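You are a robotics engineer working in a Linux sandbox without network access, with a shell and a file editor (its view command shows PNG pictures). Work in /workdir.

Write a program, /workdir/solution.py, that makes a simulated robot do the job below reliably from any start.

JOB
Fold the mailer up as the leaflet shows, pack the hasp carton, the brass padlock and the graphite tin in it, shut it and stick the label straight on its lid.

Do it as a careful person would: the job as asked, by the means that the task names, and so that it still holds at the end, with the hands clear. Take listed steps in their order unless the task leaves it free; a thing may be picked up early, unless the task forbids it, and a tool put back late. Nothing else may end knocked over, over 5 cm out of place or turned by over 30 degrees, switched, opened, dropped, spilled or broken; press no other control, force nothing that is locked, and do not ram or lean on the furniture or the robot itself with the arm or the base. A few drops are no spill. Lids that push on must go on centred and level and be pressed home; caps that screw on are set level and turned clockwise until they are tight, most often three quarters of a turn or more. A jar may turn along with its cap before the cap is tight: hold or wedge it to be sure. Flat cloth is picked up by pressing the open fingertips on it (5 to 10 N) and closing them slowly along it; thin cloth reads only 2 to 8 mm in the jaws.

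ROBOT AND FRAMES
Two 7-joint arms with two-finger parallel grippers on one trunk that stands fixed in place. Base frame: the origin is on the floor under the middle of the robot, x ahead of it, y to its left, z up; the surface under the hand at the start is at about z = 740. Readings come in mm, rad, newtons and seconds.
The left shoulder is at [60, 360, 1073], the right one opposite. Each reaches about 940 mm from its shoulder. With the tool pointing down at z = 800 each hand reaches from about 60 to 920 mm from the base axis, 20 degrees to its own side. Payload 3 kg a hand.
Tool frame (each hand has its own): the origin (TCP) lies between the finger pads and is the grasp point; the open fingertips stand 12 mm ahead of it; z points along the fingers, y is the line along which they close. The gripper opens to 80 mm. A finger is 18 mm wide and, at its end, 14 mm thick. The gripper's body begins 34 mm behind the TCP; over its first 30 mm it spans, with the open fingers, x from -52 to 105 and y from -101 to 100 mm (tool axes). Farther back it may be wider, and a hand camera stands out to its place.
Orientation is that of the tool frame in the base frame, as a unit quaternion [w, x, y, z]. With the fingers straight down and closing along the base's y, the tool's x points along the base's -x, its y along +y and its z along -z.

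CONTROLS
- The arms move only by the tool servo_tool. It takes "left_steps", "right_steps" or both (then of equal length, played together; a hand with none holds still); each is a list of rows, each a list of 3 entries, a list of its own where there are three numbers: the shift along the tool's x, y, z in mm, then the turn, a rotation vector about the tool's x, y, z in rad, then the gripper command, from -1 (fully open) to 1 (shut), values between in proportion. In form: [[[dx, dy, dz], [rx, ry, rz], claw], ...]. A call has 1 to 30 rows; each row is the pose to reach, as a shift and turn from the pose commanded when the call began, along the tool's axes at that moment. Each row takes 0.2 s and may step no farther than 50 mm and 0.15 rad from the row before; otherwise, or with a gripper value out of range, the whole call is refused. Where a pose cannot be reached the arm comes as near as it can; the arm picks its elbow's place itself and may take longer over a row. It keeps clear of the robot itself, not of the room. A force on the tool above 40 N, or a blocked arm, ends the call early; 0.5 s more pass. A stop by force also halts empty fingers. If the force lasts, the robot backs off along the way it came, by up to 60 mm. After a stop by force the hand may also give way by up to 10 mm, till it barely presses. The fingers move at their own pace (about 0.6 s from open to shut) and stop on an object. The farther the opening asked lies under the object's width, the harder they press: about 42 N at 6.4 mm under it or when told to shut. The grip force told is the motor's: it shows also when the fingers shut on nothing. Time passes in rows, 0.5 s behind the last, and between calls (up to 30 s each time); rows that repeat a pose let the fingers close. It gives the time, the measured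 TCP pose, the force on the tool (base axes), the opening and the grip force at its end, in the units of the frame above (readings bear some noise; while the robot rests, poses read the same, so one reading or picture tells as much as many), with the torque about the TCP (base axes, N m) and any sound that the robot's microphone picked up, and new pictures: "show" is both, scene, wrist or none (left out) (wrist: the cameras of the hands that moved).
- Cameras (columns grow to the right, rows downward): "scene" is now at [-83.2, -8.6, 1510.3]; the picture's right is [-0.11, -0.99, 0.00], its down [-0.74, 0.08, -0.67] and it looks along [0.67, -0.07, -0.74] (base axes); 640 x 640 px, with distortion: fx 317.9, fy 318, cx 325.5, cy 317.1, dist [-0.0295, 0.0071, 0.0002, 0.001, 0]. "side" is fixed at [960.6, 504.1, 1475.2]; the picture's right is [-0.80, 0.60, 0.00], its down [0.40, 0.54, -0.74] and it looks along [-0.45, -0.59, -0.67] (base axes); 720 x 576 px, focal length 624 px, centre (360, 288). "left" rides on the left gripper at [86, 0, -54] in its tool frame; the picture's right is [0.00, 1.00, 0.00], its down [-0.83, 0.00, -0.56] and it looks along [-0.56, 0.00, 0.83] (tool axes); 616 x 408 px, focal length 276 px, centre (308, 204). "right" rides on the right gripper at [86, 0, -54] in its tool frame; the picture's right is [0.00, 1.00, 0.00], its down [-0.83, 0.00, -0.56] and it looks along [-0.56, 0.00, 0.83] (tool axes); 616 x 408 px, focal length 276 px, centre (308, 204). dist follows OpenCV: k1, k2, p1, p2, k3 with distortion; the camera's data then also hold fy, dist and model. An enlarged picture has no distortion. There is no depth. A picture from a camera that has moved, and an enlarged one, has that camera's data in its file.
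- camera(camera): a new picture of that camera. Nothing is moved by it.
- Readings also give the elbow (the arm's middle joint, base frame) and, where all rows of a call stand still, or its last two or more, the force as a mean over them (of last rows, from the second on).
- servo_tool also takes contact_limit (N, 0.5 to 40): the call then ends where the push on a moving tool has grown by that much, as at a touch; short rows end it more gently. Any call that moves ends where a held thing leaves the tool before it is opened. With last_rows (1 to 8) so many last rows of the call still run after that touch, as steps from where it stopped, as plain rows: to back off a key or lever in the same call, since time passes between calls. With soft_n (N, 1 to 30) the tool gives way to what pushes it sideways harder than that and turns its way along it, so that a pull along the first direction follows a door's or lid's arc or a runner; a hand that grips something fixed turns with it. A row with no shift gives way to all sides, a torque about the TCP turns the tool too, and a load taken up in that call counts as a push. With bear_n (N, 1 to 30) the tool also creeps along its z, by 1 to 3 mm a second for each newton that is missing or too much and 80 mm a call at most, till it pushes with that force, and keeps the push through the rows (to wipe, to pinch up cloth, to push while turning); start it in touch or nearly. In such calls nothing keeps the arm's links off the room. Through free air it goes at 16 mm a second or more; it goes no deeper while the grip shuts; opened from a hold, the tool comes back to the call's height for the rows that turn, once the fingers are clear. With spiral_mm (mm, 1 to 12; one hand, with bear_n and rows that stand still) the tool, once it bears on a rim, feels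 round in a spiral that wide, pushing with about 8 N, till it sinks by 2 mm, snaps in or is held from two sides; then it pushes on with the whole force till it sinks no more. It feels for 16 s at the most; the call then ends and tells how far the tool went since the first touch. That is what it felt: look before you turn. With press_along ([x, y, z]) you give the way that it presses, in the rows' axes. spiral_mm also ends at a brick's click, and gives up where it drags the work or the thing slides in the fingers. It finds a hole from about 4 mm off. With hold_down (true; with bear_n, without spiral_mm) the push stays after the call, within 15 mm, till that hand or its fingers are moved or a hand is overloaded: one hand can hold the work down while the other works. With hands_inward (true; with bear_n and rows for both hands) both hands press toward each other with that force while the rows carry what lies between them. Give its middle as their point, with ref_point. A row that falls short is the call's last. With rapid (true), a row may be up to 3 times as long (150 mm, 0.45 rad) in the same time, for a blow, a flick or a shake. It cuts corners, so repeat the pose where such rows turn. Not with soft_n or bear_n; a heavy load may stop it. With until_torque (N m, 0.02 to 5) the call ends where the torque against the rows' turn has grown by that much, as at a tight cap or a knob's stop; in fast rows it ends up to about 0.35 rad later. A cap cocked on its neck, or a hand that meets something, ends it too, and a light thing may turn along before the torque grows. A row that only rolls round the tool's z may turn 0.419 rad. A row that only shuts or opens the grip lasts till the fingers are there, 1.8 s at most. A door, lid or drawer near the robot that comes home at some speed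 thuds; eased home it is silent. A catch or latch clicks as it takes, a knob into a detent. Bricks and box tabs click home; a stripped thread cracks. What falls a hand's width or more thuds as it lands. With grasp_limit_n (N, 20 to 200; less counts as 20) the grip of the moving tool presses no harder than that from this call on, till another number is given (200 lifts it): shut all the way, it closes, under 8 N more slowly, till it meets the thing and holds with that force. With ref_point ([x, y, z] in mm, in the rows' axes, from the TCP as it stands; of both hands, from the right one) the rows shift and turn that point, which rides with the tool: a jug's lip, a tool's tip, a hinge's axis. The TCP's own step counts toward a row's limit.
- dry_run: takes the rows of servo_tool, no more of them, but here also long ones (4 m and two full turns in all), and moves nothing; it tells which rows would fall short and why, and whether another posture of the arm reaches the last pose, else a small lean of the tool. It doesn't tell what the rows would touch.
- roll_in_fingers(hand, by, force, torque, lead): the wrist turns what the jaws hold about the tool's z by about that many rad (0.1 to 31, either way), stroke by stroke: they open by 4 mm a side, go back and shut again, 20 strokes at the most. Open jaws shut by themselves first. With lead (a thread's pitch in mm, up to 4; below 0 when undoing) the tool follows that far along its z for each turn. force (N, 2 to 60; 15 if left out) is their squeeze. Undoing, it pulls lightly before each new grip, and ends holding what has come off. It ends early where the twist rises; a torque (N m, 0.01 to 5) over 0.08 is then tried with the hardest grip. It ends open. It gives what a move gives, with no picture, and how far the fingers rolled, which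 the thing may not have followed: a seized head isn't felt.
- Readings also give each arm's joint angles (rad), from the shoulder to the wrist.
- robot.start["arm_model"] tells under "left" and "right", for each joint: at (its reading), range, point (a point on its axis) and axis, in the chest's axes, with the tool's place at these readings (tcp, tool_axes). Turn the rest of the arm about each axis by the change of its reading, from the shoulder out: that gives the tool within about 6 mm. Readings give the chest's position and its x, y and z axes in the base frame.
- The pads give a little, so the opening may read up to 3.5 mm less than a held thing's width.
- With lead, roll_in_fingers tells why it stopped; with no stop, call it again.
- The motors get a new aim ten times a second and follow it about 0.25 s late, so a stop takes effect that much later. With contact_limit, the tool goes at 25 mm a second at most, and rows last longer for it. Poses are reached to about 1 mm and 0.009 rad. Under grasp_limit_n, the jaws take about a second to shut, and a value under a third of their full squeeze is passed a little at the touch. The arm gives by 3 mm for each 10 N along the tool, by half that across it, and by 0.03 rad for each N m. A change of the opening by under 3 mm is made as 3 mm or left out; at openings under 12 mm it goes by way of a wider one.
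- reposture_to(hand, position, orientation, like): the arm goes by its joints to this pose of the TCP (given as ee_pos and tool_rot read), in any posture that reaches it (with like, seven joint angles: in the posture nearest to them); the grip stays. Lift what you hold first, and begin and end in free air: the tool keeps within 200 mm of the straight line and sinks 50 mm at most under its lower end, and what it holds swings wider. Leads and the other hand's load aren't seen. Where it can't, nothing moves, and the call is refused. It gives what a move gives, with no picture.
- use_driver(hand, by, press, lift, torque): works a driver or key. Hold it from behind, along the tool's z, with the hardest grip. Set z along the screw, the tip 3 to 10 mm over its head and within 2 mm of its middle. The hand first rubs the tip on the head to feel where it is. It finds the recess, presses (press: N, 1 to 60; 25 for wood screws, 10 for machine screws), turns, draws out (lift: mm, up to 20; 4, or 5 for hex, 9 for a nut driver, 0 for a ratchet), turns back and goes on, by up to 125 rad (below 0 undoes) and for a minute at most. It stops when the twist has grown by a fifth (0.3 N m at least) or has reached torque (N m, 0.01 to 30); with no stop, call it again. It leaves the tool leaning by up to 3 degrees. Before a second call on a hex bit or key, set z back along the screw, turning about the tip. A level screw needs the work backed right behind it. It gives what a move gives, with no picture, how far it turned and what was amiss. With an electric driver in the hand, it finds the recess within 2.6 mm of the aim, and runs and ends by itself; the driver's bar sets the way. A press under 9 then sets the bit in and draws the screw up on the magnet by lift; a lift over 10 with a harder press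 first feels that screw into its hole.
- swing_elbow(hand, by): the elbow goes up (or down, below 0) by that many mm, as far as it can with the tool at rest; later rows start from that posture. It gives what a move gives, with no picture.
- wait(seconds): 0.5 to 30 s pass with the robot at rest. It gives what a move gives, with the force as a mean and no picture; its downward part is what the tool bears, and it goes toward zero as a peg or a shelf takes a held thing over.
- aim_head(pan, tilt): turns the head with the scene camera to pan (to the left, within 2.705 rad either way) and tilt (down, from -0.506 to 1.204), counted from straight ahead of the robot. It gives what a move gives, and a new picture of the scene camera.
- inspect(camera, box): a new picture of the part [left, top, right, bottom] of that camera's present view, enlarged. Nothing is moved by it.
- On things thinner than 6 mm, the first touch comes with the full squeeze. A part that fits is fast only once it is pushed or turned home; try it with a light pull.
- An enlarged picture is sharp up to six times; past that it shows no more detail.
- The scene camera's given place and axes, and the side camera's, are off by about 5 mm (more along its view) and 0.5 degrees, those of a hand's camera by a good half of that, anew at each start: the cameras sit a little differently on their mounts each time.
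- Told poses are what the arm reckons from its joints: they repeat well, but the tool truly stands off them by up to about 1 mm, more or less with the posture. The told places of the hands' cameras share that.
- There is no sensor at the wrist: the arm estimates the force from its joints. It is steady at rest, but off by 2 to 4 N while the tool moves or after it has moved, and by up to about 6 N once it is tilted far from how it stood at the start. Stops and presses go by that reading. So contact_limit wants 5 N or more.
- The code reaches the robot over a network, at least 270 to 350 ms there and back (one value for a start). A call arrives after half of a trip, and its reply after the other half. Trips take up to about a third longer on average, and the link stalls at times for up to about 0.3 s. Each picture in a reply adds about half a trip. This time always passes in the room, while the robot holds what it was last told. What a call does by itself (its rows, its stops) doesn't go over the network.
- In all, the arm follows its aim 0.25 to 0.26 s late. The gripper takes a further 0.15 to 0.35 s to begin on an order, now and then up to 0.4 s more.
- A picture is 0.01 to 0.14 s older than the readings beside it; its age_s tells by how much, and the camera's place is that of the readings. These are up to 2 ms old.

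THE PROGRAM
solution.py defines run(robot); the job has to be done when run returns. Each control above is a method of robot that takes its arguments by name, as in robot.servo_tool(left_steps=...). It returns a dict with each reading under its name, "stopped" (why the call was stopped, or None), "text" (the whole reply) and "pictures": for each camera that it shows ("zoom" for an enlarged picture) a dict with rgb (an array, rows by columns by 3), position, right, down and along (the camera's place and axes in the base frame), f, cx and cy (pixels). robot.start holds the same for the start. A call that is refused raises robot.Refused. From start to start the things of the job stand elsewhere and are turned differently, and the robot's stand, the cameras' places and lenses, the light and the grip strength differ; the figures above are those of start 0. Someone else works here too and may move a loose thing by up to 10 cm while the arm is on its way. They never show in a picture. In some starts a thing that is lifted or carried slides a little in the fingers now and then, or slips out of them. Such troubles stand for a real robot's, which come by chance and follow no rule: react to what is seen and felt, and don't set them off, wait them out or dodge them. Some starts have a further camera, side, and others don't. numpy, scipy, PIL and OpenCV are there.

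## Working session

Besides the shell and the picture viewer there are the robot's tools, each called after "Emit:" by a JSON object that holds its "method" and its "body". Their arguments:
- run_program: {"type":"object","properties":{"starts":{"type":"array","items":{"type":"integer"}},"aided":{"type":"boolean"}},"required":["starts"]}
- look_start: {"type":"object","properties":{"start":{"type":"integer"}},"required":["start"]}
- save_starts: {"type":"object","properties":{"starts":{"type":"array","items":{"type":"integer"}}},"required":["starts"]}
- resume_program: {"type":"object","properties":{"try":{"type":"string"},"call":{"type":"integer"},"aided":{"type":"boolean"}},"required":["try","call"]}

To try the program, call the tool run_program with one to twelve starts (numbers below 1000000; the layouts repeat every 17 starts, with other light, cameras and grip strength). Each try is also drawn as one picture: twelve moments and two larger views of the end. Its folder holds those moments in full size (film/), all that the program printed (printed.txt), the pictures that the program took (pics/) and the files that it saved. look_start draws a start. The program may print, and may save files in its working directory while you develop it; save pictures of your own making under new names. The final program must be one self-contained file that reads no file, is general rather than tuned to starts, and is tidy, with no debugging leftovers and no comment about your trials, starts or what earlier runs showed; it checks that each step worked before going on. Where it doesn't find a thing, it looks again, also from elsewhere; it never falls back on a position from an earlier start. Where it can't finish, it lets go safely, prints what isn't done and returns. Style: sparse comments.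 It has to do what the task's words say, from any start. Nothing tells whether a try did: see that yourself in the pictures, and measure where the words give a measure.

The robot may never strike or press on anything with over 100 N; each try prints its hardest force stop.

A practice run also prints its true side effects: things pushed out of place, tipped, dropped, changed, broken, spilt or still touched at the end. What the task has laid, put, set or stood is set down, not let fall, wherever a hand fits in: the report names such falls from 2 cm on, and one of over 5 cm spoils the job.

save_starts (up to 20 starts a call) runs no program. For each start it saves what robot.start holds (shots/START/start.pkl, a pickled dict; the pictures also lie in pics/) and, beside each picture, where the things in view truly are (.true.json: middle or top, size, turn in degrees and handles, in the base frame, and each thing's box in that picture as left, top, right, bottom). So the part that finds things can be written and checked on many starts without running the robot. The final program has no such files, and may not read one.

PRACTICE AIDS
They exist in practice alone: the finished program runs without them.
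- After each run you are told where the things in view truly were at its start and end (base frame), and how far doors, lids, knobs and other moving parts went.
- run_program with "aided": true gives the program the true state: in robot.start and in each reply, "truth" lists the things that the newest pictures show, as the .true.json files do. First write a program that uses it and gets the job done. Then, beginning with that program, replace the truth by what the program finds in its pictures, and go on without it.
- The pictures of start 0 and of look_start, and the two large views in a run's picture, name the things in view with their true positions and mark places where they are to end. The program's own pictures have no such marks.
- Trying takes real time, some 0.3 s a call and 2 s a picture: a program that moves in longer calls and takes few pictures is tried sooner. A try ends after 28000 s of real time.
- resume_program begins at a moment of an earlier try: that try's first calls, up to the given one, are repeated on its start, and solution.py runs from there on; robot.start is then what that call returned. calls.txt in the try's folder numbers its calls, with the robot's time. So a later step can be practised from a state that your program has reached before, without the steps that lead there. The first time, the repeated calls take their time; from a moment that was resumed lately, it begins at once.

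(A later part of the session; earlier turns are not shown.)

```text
truly, at the start (base frame, mm): mailer middle [540.0, -132.0, 741.0], turned -100.0 degrees; hasp carton middle [557.0, 204.0, 757.0], turned 65.0 degrees; mailer inside top [544.0, -132.0, 743.0], turned -100.0 degrees; brass padlock middle [618.0, 170.0, 757.0], turned 146.0 degrees; graphite tin middle [494.0, 239.0, 757.0], turned 62.0 degrees; label middle [600.0, -377.0, 816.0], turned -118.0 degrees; order board middle [557.0, 204.0, 744.0], turned 62.0 degrees; mailer left inner wall middle [572.0, 52.0, 741.0], turned to 0.0 degrees (shut 90.0, open 0.0); mailer right outer wall middle [519.0, -253.0, 741.0], turned to -0.0 degrees (shut 90.0, open 0.0); mailer right wall top middle [514.0, -284.0, 741.0], turned to 0.0 degrees (shut 90.0, open 0.0); mailer left wall top middle [566.0, 21.0, 741.0], turned to 0.0 degrees (shut 90.0, open 0.0); mailer right front ear middle [438.0, -231.0, 741.0], turned to -0.0 degrees (shut 90.0, open 0.0); mailer right inner wall middle [508.0, -316.0, 741.0], turned to 0.0 degrees (shut 90.0, open 0.0); mailer right back ear middle [603.0, -259.0, 741.0], turned to 0.0 degrees (shut 90.0, open 0.0); mailer left outer wall middle [561.0, -11.0, 741.0], turned to -0.0 degrees (shut 90.0, open 0.0); mailer front wall middle [456.0, -117.0, 741.0], turned to 0.0 degrees (shut 90.0, open 0.0)
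truly, at the end (base frame, mm): mailer middle [480.0, -112.0, 741.0], turned -90.0 degrees; hasp carton middle [479.0, -160.0, 751.0], turned -180.0 degrees; mailer inside top [484.0, -112.0, 743.0], turned -90.0 degrees; brass padlock middle [486.0, -65.0, 751.0], turned -91.0 degrees; graphite tin middle [483.0, -115.0, 751.0], turned 62.0 degrees; label middle [478.0, -132.0, 799.0], turned -88.0 degrees; order board middle [557.0, 204.0, 744.0], turned 62.0 degrees; label feeder middle [651.0, -404.0, 777.0], turned -118.0 degrees; mailer right wall top middle [480.0, -202.0, 800.0], turned to 88.7 degrees (shut 90.0, open 0.0); mailer left wall top middle [480.0, -22.0, 800.0], turned to 88.2 degrees (shut 90.0, open 0.0); mailer right outer wall middle [480.0, -206.0, 771.0], turned to 89.5 degrees (shut 90.0, open 0.0); mailer left outer wall middle [480.0, -19.0, 771.0], turned to 89.5 degrees (shut 90.0, open 0.0); mailer right lid wing middle [481.0, -195.0, 776.0], turned to 88.9 degrees (shut 90.0, open 0.0); mailer left lid wing middle [480.0, -30.0, 776.0], turned to 88.9 degrees (shut 90.0, open 0.0); mailer right inner wall middle [480.0, -199.0, 771.0], turned to 90.6 degrees (shut 90.0, open 0.0); mailer right front ear middle [448.0, -202.0, 769.0], turned to 89.5 degrees (shut 90.0, open 0.0)
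truly, parts that move: mailer left inner wall turns from 90 (shut) to 0 (open) degrees: 0 at the start, 0 to 114.8 on the way, 91.1 at the end; mailer right outer wall turns from 90 (shut) to 0 (open) degrees: -0 at the start, -0 to 90.4 on the way, 89.5 at the end; mailer right wall top turns from 90 (shut) to 0 (open) degrees: 0 at the start, 0 to 99 on the way, 88.7 at the end; mailer left wall top turns from 90 (shut) to 0 (open) degrees: 0 at the start, 0 to 99.3 on the way, 88.2 at the end; mailer right front ear turns from 90 (shut) to 0 (open) degrees: -0 at the start, -2.4 to 146.1 on the way, 89.5 at the end; mailer right inner wall turns from 90 (shut) to 0 (open) degrees: 0 at the start, 0 to 111 on the way, 90.6 at the end; mailer right back ear turns from 90 (shut) to 0 (open) degrees: 0 at the start, -1 to 147 on the way, 89.5 at the end; mailer left outer wall turns from 90 (shut) to 0 (open) degrees: -0 at the start, -0 to 90.4 on the way, 89.5 at the end
The mailer is folded, packed, shut and labelled.

start 331: the program ran to its end; ended at 937 s after 522 calls; force stops 0; side effects: none; picture: runs/094_start331/film.png
truly, at the start (base frame, mm): mailer middle [445.0, -55.0, 741.0], turned -78.0 degrees; hasp carton middle [546.0, 239.0, 757.0], turned -88.0 degrees; mailer inside top [449.0, -54.0, 743.0], turned -78.0 degrees; brass padlock middle [476.0, 241.0, 757.0], turned -7.0 degrees; graphite tin middle [618.0, 238.0, 757.0], turned -91.0 degrees; label middle [478.0, -403.0, 816.0], turned -116.0 degrees; mailer right back ear middle [550.0, -151.0, 741.0], turned to 0.0 degrees (shut 90.0, open 0.0); mailer right inner wall middle [482.0, -238.0, 741.0], turned to 0.0 degrees (shut 90.0, open 0.0); mailer right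 wall top middle [476.0, -207.0, 741.0], turned to 0.0 degrees (shut 90.0, open 0.0); mailer right outer wall middle [469.0, -175.0, 741.0], turned to -0.0 degrees (shut 90.0, open 0.0); mailer right lid wing middle [632.0, -122.0, 741.0], turned to 0.0 degrees (shut 90.0, open 0.0); order board middle [546.0, 239.0, 744.0], turned -91.0 degrees; label feeder middle [530.0, -428.0, 777.0], turned -116.0 degrees; mailer back wall middle [529.0, -38.0, 741.0], turned to -0.0 degrees (shut 90.0, open 0.0); mailer left inner wall middle [407.0, 128.0, 741.0], turned to 0.0 degrees (shut 90.0, open 0.0); mailer right front ear middle [385.0, -184.0, 741.0], turned to -0.0 degrees (shut 90.0, open 0.0)
truly, at the end (base frame, mm): mailer middle [491.0, -82.0, 741.0], turned -90.0 degrees; hasp carton middle [492.0, -131.0, 751.0], turned 1.0 degrees; mailer inside top [495.0, -82.0, 743.0], turned -90.0 degrees; brass padlock middle [481.0, -35.0, 751.0], turned 91.0 degrees; graphite tin middle [495.0, -86.0, 751.0], turned -91.0 degrees; label middle [491.0, -102.0, 799.0], turned -88.0 degrees; label feeder middle [530.0, -428.0, 777.0], turned -116.0 degrees; order board middle [546.0, 239.0, 744.0], turned -91.0 degrees; mailer left wall top middle [490.0, 8.0, 800.0], turned to 88.3 degrees (shut 90.0, open 0.0); mailer right wall top middle [492.0, -172.0, 800.0], turned to 89.6 degrees (shut 90.0, open 0.0); mailer left outer wall middle [490.0, 12.0, 771.0], turned to 89.5 degrees (shut 90.0, open 0.0); mailer right outer wall middle [492.0, -176.0, 771.0], turned to 89.5 degrees (shut 90.0, open 0.0); mailer left lid wing middle [491.0, 0.0, 776.0], turned to 88.9 degrees (shut 90.0, open 0.0); mailer left inner wall middle [490.0, 4.0, 771.0], turned to 91.0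 degrees (shut 90.0, open 0.0); mailer right lid wing middle [492.0, -164.0, 776.0], turned to 88.9 degrees (shut 90.0, open 0.0); mailer left front ear middle [458.0, 8.0, 769.0], turned to 89.5 degrees (shut 90.0, open 0.0)
truly, parts that move: mailer right back ear turns from 90 (shut) to 0 (open) degrees: 0 at the start, -1.1 to 146.3 on the way, 89.5 at the end; mailer right inner wall turns from 90 (shut) to 0 (open) degrees: 0 at the start, 0 to 103.7 on the way, 89.7 at the end; mailer right wall top turns from 90 (shut) to 0 (open) degrees: 0 at the start, 0 to 98.7 on the way, 89.6 at the end; mailer right outer wall turns from 90 (shut) to 0 (open) degrees: -0 at the start, -0 to 90.4 on the way, 89.5 at the end; mailer right lid wing turns from 90 (shut) to 0 (open) degrees: 0 at the start, 0 to 152 on the way, 88.9 at the end; mailer back wall turns from 90 (shut) to 0 (open) degrees: -0 at the start, -0.2 to 138.4 on the way, 90.9 at the end; mailer left inner wall turns from 90 (shut) to 0 (open) degrees: 0 at the start, 0 to 112.9 on the way, 91 at the end; mailer right front ear turns from 90 (shut) to 0 (open) degrees: -0 at the start, -5.3 to 145.7 on the way, 89.5 at the end
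The mailer is folded, packed, shut and labelled.

start 332: the program ran to its end; ended at 996 s after 544 calls; force stops 0; side effects: none; picture: runs/094_start332/film.png
truly, at the start (base frame, mm): mailer middle [503.0, -142.0, 741.0], turned -110.0 degrees; hasp carton middle [537.0, 186.0, 757.0], turned -90.0 degrees; mailer inside top [507.0, -143.0, 743.0], turned -110.0 degrees; brass padlock middle [468.0, 190.0, 757.0], turned -9.0 degrees; graphite tin middle [609.0, 182.0, 757.0], turned -93.0 degrees; label middle [540.0, -467.0, 816.0], turned -121.0 degrees; mailer right back ear middle [543.0, -278.0, 741.0], turned to 0.0 degrees (shut 90.0, open 0.0); mailer right wall top middle [450.0, -287.0, 741.0], turned to 0.0 degrees (shut 90.0, open 0.0); mailer right inner wall middle [440.0, -317.0, 741.0], turned to 0.0 degrees (shut 90.0, open 0.0); mailer right outer wall middle [461.0, -257.0, 741.0], turned to -0.0 degrees (shut 90.0, open 0.0); mailer right lid wing middle [628.0, -296.0, 741.0], turned to 0.0 degrees (shut 90.0, open 0.0); label feeder middle [589.0, -497.0, 777.0], turned -121.0 degrees; mailer back wall middle [583.0, -171.0, 741.0], turned to -0.0 degrees (shut 90.0, open 0.0); mailer right front ear middle [385.0, -221.0, 741.0], turned to -0.0 degrees (shut 90.0, open 0.0); mailer lid middle [662.0, -199.0, 741.0], turned to -0.0 degrees (shut 90.0, open 0.0); order board middle [537.0, 186.0, 744.0], turned -93.0 degrees
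truly, at the end (base frame, mm): mailer middle [492.0, -129.0, 741.0], turned -93.0 degrees; hasp carton middle [488.0, -178.0, 751.0], turned -2.0 degrees; mailer inside top [496.0, -130.0, 743.0], turned -93.0 degrees; brass padlock middle [487.0, -79.0, 751.0], turned 89.0 degrees; graphite tin middle [494.0, -132.0, 751.0], turned -95.0 degrees; label middle [491.0, -149.0, 799.0], turned -91.0 degrees; label feeder middle [589.0, -497.0, 777.0], turned -121.0 degrees; order board middle [537.0, 186.0, 744.0], turned -93.0 degrees; mailer right wall top middle [488.0, -220.0, 800.0], turned to 88.9 degrees (shut 90.0, open 0.0); mailer left wall top middle [496.0, -39.0, 800.0], turned to 88.0 degrees (shut 90.0, open 0.0); mailer right outer wall middle [488.0, -223.0, 771.0], turned to 89.5 degrees (shut 90.0, open 0.0); mailer left outer wall middle [496.0, -36.0, 771.0], turned to 89.5 degrees (shut 90.0, open 0.0); mailer right lid wing middle [489.0, -212.0, 776.0], turned to 88.9 degrees (shut 90.0, open 0.0); mailer right back ear middle [519.0, -221.0, 769.0], turned to 89.5 degrees (shut 90.0, open 0.0); mailer left front ear middle [464.0, -38.0, 769.0], turned to 89.5 degrees (shut 90.0, open 0.0); mailer left lid wing middle [496.0, -47.0, 776.0], turned to 88.9 degrees (shut 90.0, open 0.0)
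truly, parts that move: mailer right back ear turns from 90 (shut) to 0 (open) degrees: 0 at the start, -1 to 146 on the way, 89.5 at the end; mailer right wall top turns from 90 (shut) to 0 (open) degrees: 0 at the start, 0 to 98.8 on the way, 88.9 at the end; mailer right inner wall turns from 90 (shut) to 0 (open) degrees: 0 at the start, 0 to 112.1 on the way, 90.4 at the end; mailer right outer wall turns from 90 (shut) to 0 (open) degrees: -0 at the start, -0 to 90.4 on the way, 89.5 at the end; mailer right lid wing turns from 90 (shut) to 0 (open) degrees: 0 at the start, 0 to 153.1 on the way, 88.9 at the end; mailer back wall turns from 90 (shut) to 0 (open) degrees: -0 at the start, -0.2 to 138.3 on the way, 90.9 at the end; mailer right front ear turns from 90 (shut) to 0 (open) degrees: -0 at the start, -4 to 143.5 on the way, 89.5 at the end; mailer lid turns from 90 (shut) to 0 (open) degrees: -0 at the start, -56.3 to 91.5 on the way, 91.5 at the end
the brass padlock slipped from the fingers
The mailer is folded, packed, shut and labelled.

start 333: the program ran to its end; ended at 965 s after 527 calls; force stops 0; side effects: none; picture: runs/094_start333/film.png
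truly, at the start (base frame, mm): mailer middle [574.0, -125.0, 741.0], turned -61.0 degrees; hasp carton middle [682.0, 243.0, 757.0], turned -107.0 degrees; mailer inside top [578.0, -123.0, 743.0], turned -61.0 degrees; brass padlock middle [617.0, 268.0, 757.0], turned -26.0 degrees; graphite tin middle [750.0, 218.0, 757.0], turned -110.0 degrees; label middle [565.0, -455.0, 816.0], turned -67.0 degrees; mailer right front ear middle [557.0, -266.0, 741.0], turned to -0.0 degrees (shut 90.0, open 0.0); mailer front wall middle [500.0, -166.0, 741.0], turned to 0.0 degrees (shut 90.0, open 0.0); label feeder middle [618.0, -433.0, 777.0], turned -67.0 degrees; mailer right outer wall middle [634.0, -232.0, 741.0], turned to -0.0 degrees (shut 90.0, open 0.0); mailer right wall top middle [650.0, -260.0, 741.0], turned to 0.0 degrees (shut 90.0, open 0.0); mailer right inner wall middle [665.0, -288.0, 741.0], turned to 0.0 degrees (shut 90.0, open 0.0); mailer right back ear middle [704.0, -184.0, 741.0], turned to 0.0 degrees (shut 90.0, open 0.0); order board middle [682.0, 243.0, 744.0], turned -110.0 degrees; mailer left front ear middle [445.0, -66.0, 741.0], turned to -0.0 degrees (shut 90.0, open 0.0); mailer left inner wall middle [483.0, 38.0, 741.0], turned to 0.0 degrees (shut 90.0, open 0.0)
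truly, at the end (base frame, mm): mailer middle [527.0, -79.0, 741.0], turned -90.0 degrees; hasp carton middle [530.0, -127.0, 751.0], turned -1.0 degrees; mailer inside top [531.0, -79.0, 743.0], turned -90.0 degrees; brass padlock middle [518.0, -31.0, 751.0], turned 91.0 degrees; graphite tin middle [530.0, -81.0, 751.0], turned -109.0 degrees; label middle [528.0, -96.0, 799.0], turned -89.0 degrees; label feeder middle [618.0, -432.0, 777.0], turned -67.0 degrees; mailer right wall top middle [527.0, -169.0, 800.0], turned to 89.9 degrees (shut 90.0, open 0.0); mailer left wall top middle [527.0, 11.0, 800.0], turned to 88.0 degrees (shut 90.0, open 0.0); order board middle [682.0, 243.0, 744.0], turned -110.0 degrees; mailer right outer wall middle [527.0, -173.0, 771.0], turned to 89.5 degrees (shut 90.0, open 0.0); mailer left outer wall middle [527.0, 14.0, 771.0], turned to 89.5 degrees (shut 90.0, open 0.0); mailer right lid wing middle [528.0, -161.0, 776.0], turned to 89.1 degrees (shut 90.0, open 0.0); mailer left lid wing middle [528.0, 3.0, 776.0], turned to 88.9 degrees (shut 90.0, open 0.0); mailer right front ear middle [495.0, -169.0, 769.0], turned to 89.5 degrees (shut 90.0, open 0.0); mailer right inner wall middle [527.0, -166.0, 771.0], turned to 89.4 degrees (shut 90.0, open 0.0)
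truly, parts that move: mailer right front ear turns from 90 (shut) to 0 (open) degrees: -0 at the start, -3.1 to 143.1 on the way, 89.5 at the end; mailer front wall turns from 90 (shut) to 0 (open) degrees: 0 at the start, 0 to 136.1 on the way, 89.4 at the end; mailer right outer wall turns from 90 (shut) to 0 (open) degrees: -0 at the start, -0 to 90.5 on the way, 89.5 at the end; mailer right wall top turns from 90 (shut) to 0 (open) degrees: 0 at the start, 0 to 98.4 on the way, 89.9 at the end; mailer right inner wall turns from 90 (shut) to 0 (open) degrees: 0 at the start, 0 to 103.6 on the way, 89.4 at the end; mailer right back ear turns from 90 (shut) to 0 (open) degrees: 0 at the start, -1.2 to 146.5 on the way, 89.5 at the end; mailer left front ear turns from 90 (shut) to 0 (open) degrees: -0 at the start, -0.2 to 152.4 on the way, 89.5 at the end; mailer left inner wall turns from 90 (shut) to 0 (open) degrees: 0 at the start, 0 to 109.2 on the way, 91.3 at the end
the left hand does not hold the graphite tin
The mailer is folded, packed, shut and labelled.

start 335: the program ran to its end; ended at 958 s after 522 calls; force stops 0; side effects: none; picture: runs/094_start335/film.png
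truly, at the start (base frame, mm): mailer middle [456.0, -176.0, 741.0], turned -119.0 degrees; hasp carton middle [454.0, 197.0, 757.0], turned 96.0 degrees; mailer inside top [459.0, -178.0, 743.0], turned -119.0 degrees; brass padlock middle [524.0, 199.0, 757.0], turned 177.0 degrees; graphite tin middle [382.0, 194.0, 757.0], turned 93.0 degrees; label middle [461.0, -478.0, 816.0], turned -102.0 degrees; mailer lid middle [603.0, -260.0, 741.0], turned to -0.0 degrees (shut 90.0, open 0.0); mailer right lid wing middle [553.0, -350.0, 741.0], turned to 0.0 degrees (shut 90.0, open 0.0); mailer back wall middle [530.0, -219.0, 741.0], turned to -0.0 degrees (shut 90.0, open 0.0); mailer right back ear middle [473.0, -318.0, 741.0], turned to 0.0 degrees (shut 90.0, open 0.0); order board middle [454.0, 197.0, 744.0], turned 93.0 degrees; mailer tuck flap middle [673.0, -299.0, 741.0], turned to -0.0 degrees (shut 90.0, open 0.0); label feeder middle [518.0, -489.0, 777.0], turned -102.0 degrees; mailer left lid wing middle [655.0, -170.0, 741.0], turned to 0.0 degrees (shut 90.0, open 0.0); mailer right outer wall middle [396.0, -283.0, 741.0], turned to -0.0 degrees (shut 90.0, open 0.0); mailer right wall top middle [380.0, -311.0, 741.0], turned to 0.0 degrees (shut 90.0, open 0.0)
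truly, at the end (base frame, mm): mailer middle [471.0, -121.0, 741.0], turned -91.0 degrees; hasp carton middle [469.0, -169.0, 751.0], turned 178.0 degrees; mailer inside top [475.0, -121.0, 743.0], turned -91.0 degrees; brass padlock middle [474.0, -76.0, 751.0], turned -90.0 degrees; graphite tin middle [472.0, -126.0, 751.0], turned 91.0 degrees; label middle [472.0, -140.0, 799.0], turned -90.0 degrees; label feeder middle [518.0, -489.0, 777.0], turned -102.0 degrees; order board middle [454.0, 197.0, 744.0], turned 93.0 degrees; mailer left wall top middle [472.0, -31.0, 800.0], turned to 89.3 degrees (shut 90.0, open 0.0); mailer right wall top middle [469.0, -211.0, 800.0], turned to 88.9 degrees (shut 90.0, open 0.0); mailer left outer wall middle [473.0, -28.0, 771.0], turned to 89.5 degrees (shut 90.0, open 0.0); mailer right outer wall middle [469.0, -215.0, 771.0], turned to 89.5 degrees (shut 90.0, open 0.0); mailer left lid wing middle [473.0, -39.0, 776.0], turned to 88.9 degrees (shut 90.0, open 0.0); mailer right lid wing middle [470.0, -204.0, 776.0], turned to 88.9 degrees (shut 90.0, open 0.0); mailer left front ear middle [441.0, -31.0, 769.0], turned to 89.5 degrees (shut 90.0, open 0.0); mailer left inner wall middle [472.0, -35.0, 771.0], turned to 90.0 degrees (shut 90.0, open 0.0)
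truly, parts that move: mailer lid turns from 90 (shut) to 0 (open) degrees: -0 at the start, -56.2 to 91.5 on the way, 91.5 at the end; mailer right lid wing turns from 90 (shut) to 0 (open) degrees: 0 at the start, 0 to 151.2 on the way, 88.9 at the end; mailer back wall turns from 90 (shut) to 0 (open) degrees: -0 at the start, -0.2 to 138.1 on the way, 90.9 at the end; mailer right back ear turns from 90 (shut) to 0 (open) degrees: 0 at the start, -1.1 to 146.3 on the way, 89.5 at the end; mailer tuck flap turns from 90 (shut) to 0 (open) degrees: -0 at the start, -0.1 to 117.4 on the way, 88 at the end; mailer left lid wing turns from 90 (shut) to 0 (open) degrees: 0 at the start, -0.2 to 154.4 on the way, 88.9 at the end; mailer right outer wall turns from 90 (shut) to 0 (open) degrees: -0 at the start, -0 to 90.4 on the way, 89.5 at the end; mailer right wall top turns from 90 (shut) to 0 (open) degrees: 0 at the start, 0 to 98.5 on the way, 88.9 at the end
The mailer is folded, packed, shut and labelled.

start 337: the program ran to its end; ended at 1109 s after 593 calls; force stops 0; side effects: none; picture: runs/094_start337/film.png
truly, at the start (base frame, mm): mailer middle [462.0, -208.0, 741.0], turned -77.0 degrees; hasp carton middle [539.0, 136.0, 757.0], turned -91.0 degrees; mailer inside top [466.0, -207.0, 743.0], turned -77.0 degrees; brass padlock middle [469.0, 142.0, 757.0], turned -10.0 degrees; graphite tin middle [610.0, 131.0, 757.0], turned -94.0 degrees; label middle [556.0, -499.0, 816.0], turned -78.0 degrees; order board middle [539.0, 136.0, 744.0], turned -94.0 degrees; mailer right outer wall middle [490.0, -327.0, 741.0], turned to -0.0 degrees (shut 90.0, open 0.0); mailer right wall top middle [497.0, -359.0, 741.0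], turned to 0.0 degrees (shut 90.0, open 0.0); mailer right front ear middle [406.0, -339.0, 741.0], turned to -0.0 degrees (shut 90.0, open 0.0); mailer right back ear middle [570.0, -301.0, 741.0], turned to 0.0 degrees (shut 90.0, open 0.0); mailer front wall middle [379.0, -228.0, 741.0], turned to 0.0 degrees (shut 90.0, open 0.0); mailer left inner wall middle [419.0, -26.0, 741.0], turned to 0.0 degrees (shut 90.0, open 0.0); mailer right inner wall middle [505.0, -390.0, 741.0], turned to 0.0 degrees (shut 90.0, open 0.0); mailer back wall middle [545.0, -189.0, 741.0], turned to -0.0 degrees (shut 90.0, open 0.0); mailer left back ear middle [518.0, -77.0, 741.0], turned to 0.0 degrees (shut 90.0, open 0.0)
truly, at the end (base frame, mm): mailer middle [478.0, -115.0, 741.0], turned -90.0 degrees; hasp carton middle [482.0, -164.0, 751.0], turned -3.0 degrees; mailer inside top [482.0, -115.0, 743.0], turned -90.0 degrees; brass padlock middle [475.0, -61.0, 751.0], turned 86.0 degrees; graphite tin middle [483.0, -118.0, 751.0], turned -96.0 degrees; label middle [478.0, -133.0, 799.0], turned -89.0 degrees; label feeder middle [612.0, -487.0, 777.0], turned -79.0 degrees; order board middle [539.0, 136.0, 744.0], turned -94.0 degrees; mailer right wall top middle [478.0, -205.0, 800.0], turned to 88.7 degrees (shut 90.0, open 0.0); mailer left wall top middle [477.0, -25.0, 800.0], turned to 89.1 degrees (shut 90.0, open 0.0); mailer right outer wall middle [478.0, -208.0, 771.0], turned to 89.5 degrees (shut 90.0, open 0.0); mailer left outer wall middle [477.0, -21.0, 771.0], turned to 89.5 degrees (shut 90.0, open 0.0); mailer right lid wing middle [479.0, -197.0, 776.0], turned to 88.9 degrees (shut 90.0, open 0.0); mailer left lid wing middle [478.0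, -32.0, 776.0], turned to 88.9 degrees (shut 90.0, open 0.0); mailer right inner wall middle [478.0, -201.0, 771.0], turned to 90.6 degrees (shut 90.0, open 0.0); mailer right front ear middle [446.0, -205.0, 769.0], turned to 89.5 degrees (shut 90.0, open 0.0)
truly, parts that move: mailer right outer wall turns from 90 (shut) to 0 (open) degrees: -0 at the start, -0 to 90.5 on the way, 89.5 at the end; mailer right wall top turns from 90 (shut) to 0 (open) degrees: 0 at the start, 0 to 98.1 on the way, 88.7 at the end; mailer right front ear turns from 90 (shut) to 0 (open) degrees: -0 at the start, -3.2 to 147.5 on the way, 89.5 at the end; mailer right back ear turns from 90 (shut) to 0 (open) degrees: 0 at the start, -1 to 146.3 on the way, 89.5 at the end; mailer front wall turns from 90 (shut) to 0 (open) degrees: 0 at the start, 0 to 136.2 on the way, 89.4 at the end; mailer left inner wall turns from 90 (shut) to 0 (open) degrees: 0 at the start, 0 to 104.8 on the way, 90.2 at the end; mailer right inner wall turns from 90 (shut) to 0 (open) degrees: 0 at the start, 0 to 110.3 on the way, 90.6 at the end; mailer back wall turns from 90 (shut) to 0 (open) degrees: -0 at the start, -1.2 to 139.3 on the way, 90.9 at the end
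the hasp carton slipped from the fingers
The mailer is folded, packed, shut and labelled.
```

```bash
cd /workdir; md5sum solution.py final.py; ls runs | tail -15; ls runs/094_start324 runs/094_start324/film | head -40; cat mont; wc -l solution.py
```

```text
bfe6acc6117265ed3c1c14cbb2668d9f  solution.py
bfe6acc6117265ed3c1c14cbb2668d9f  final.py
093_start304
093_start305
093_start312
094_start324
094_start325
094_start326
094_start327
094_start328
094_start329
094_start330
094_start331
094_start332
094_start333
094_start335
094_start337
runs/094_start324:
calls.txt
film
film.png
pics
printed.txt
solution.py

runs/094_start324/film:
00_0s.png
01_30s.png
02_67s.png
03_107s.png
04_157s.png
05_225s.png
06_317s.png
07_446s.png
08_618s.png
09_726s.png
10_851s.png
11_981s.png
#!/usr/bin/env python3
import sys,glob,cv2,numpy as np,re
# mont cols width pattern... (patterns relative to newest run unless they contain /)
d=sorted(glob.glob('runs/*'))[-1]
cols=int(sys.argv[1]); W=int(sys.argv[2]); fs=[]
key=lambda f:[int(t) if t.isdigit() else t for t in re.split(r'(\d+)',f)]
for p in sys.argv[3:]: fs+=sorted(glob.glob(p if p.startswith(('runs','tmp','shots')) else d+'/'+p),key=key)
ims=[]
for f in fs:
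    im=cv2.imread(f); im=cv2.resize(im,(W,int(im.shape[0]*W/im.shape[1])),interpolation=cv2.INTER_AREA)
    cv2.putText(im,(f.split('/')[1][4:]+' ' if f.startswith('runs') and not f.startswith(d) else '')+f.split('/')[-1][:-4],(4,16),0,0.5,(0,0,255),1); ims.append(im)
rows=[]
for i in range(0,len(ims),cols):
    r=ims[i:i+cols]; H=max(x.shape[0] for x in r)
    r=[np.pad(x,((0,H-x.shape[0]),(0,0),(0,0))) for x in r]+[np.zeros((H,W,3),'u1')]*(cols-len(r))
    rows.append(np.hstack(r))
cv2.imwrite('tmp/a.png',np.vstack(rows))
1562 solution.py
```

View /workdir/runs/094_start329/film.png

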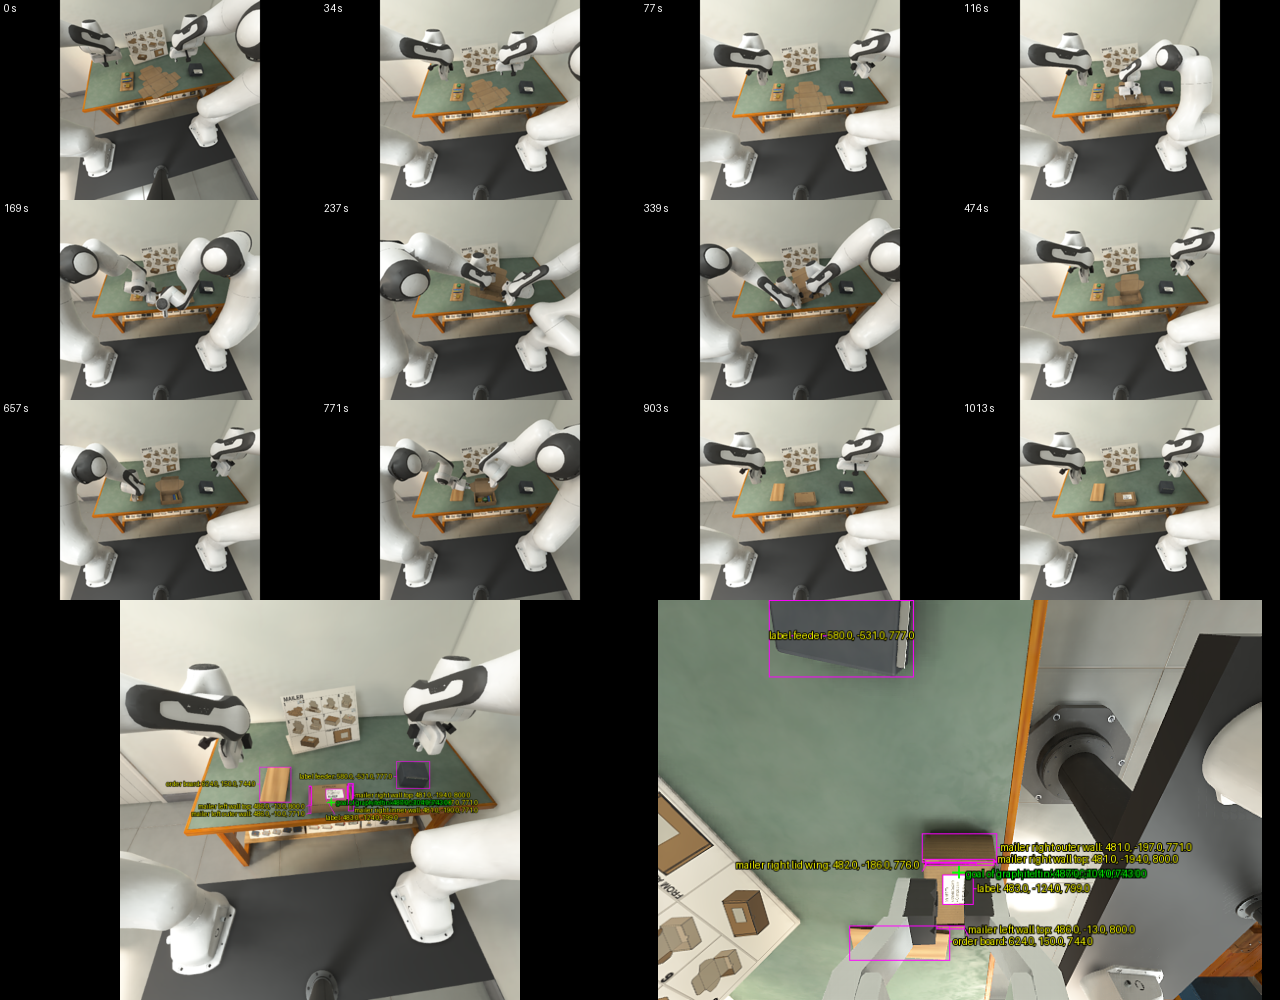

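```bash
cd /workdir; for s in 329 330; do echo == $s; cat runs/094_start$s/printed.txt | head -30; grep -n -i "force\|stopp" runs/094_start$s/calls.txt | head -20; done; head -5 runs/094_start329/calls.txt
```

```text
== 329
The mailer is folded, packed, shut and labelled.
== 330
The mailer is folded, packed, shut and labelled.
1 1.3 s aim_head
2 3.3 s servo_tool
3 4.8 s servo_tool
4 8.0 s reposture_to
5 9.8 s servo_tool
```

```bash
cd /workdir; md5sum solution.py final.py; ls runs/094_start329/pics | tail -12; ls runs/094_start329/film; tail -12 runs/094_start329/calls.txt
```

```text
bfe6acc6117265ed3c1c14cbb2668d9f  solution.py
bfe6acc6117265ed3c1c14cbb2668d9f  final.py
558_zoom.json
558_zoom.png
564_zoom.json
564_zoom.png
594_zoom.json
594_zoom.png
595_zoom.json
595_zoom.png
596_zoom.json
596_zoom.png
600_zoom.json
600_zoom.png
00_0s.png
01_34s.png
02_77s.png
03_116s.png
04_169s.png
05_237s.png
06_339s.png
07_474s.png
08_657s.png
09_771s.png
10_903s.png
11_1013s.png
536 992.1 s servo_tool
537 994.0 s servo_tool
538 997.2 s servo_tool
539 1001.3 s reposture_to
540 1001.7 s inspect
541 1002.2 s inspect
542 1002.7 s inspect
543 1004.8 s reposture_to
544 1007.8 s servo_tool
545 1008.2 s inspect
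546 1011.7 s servo_tool
547 1013.3 s reposture_to
```

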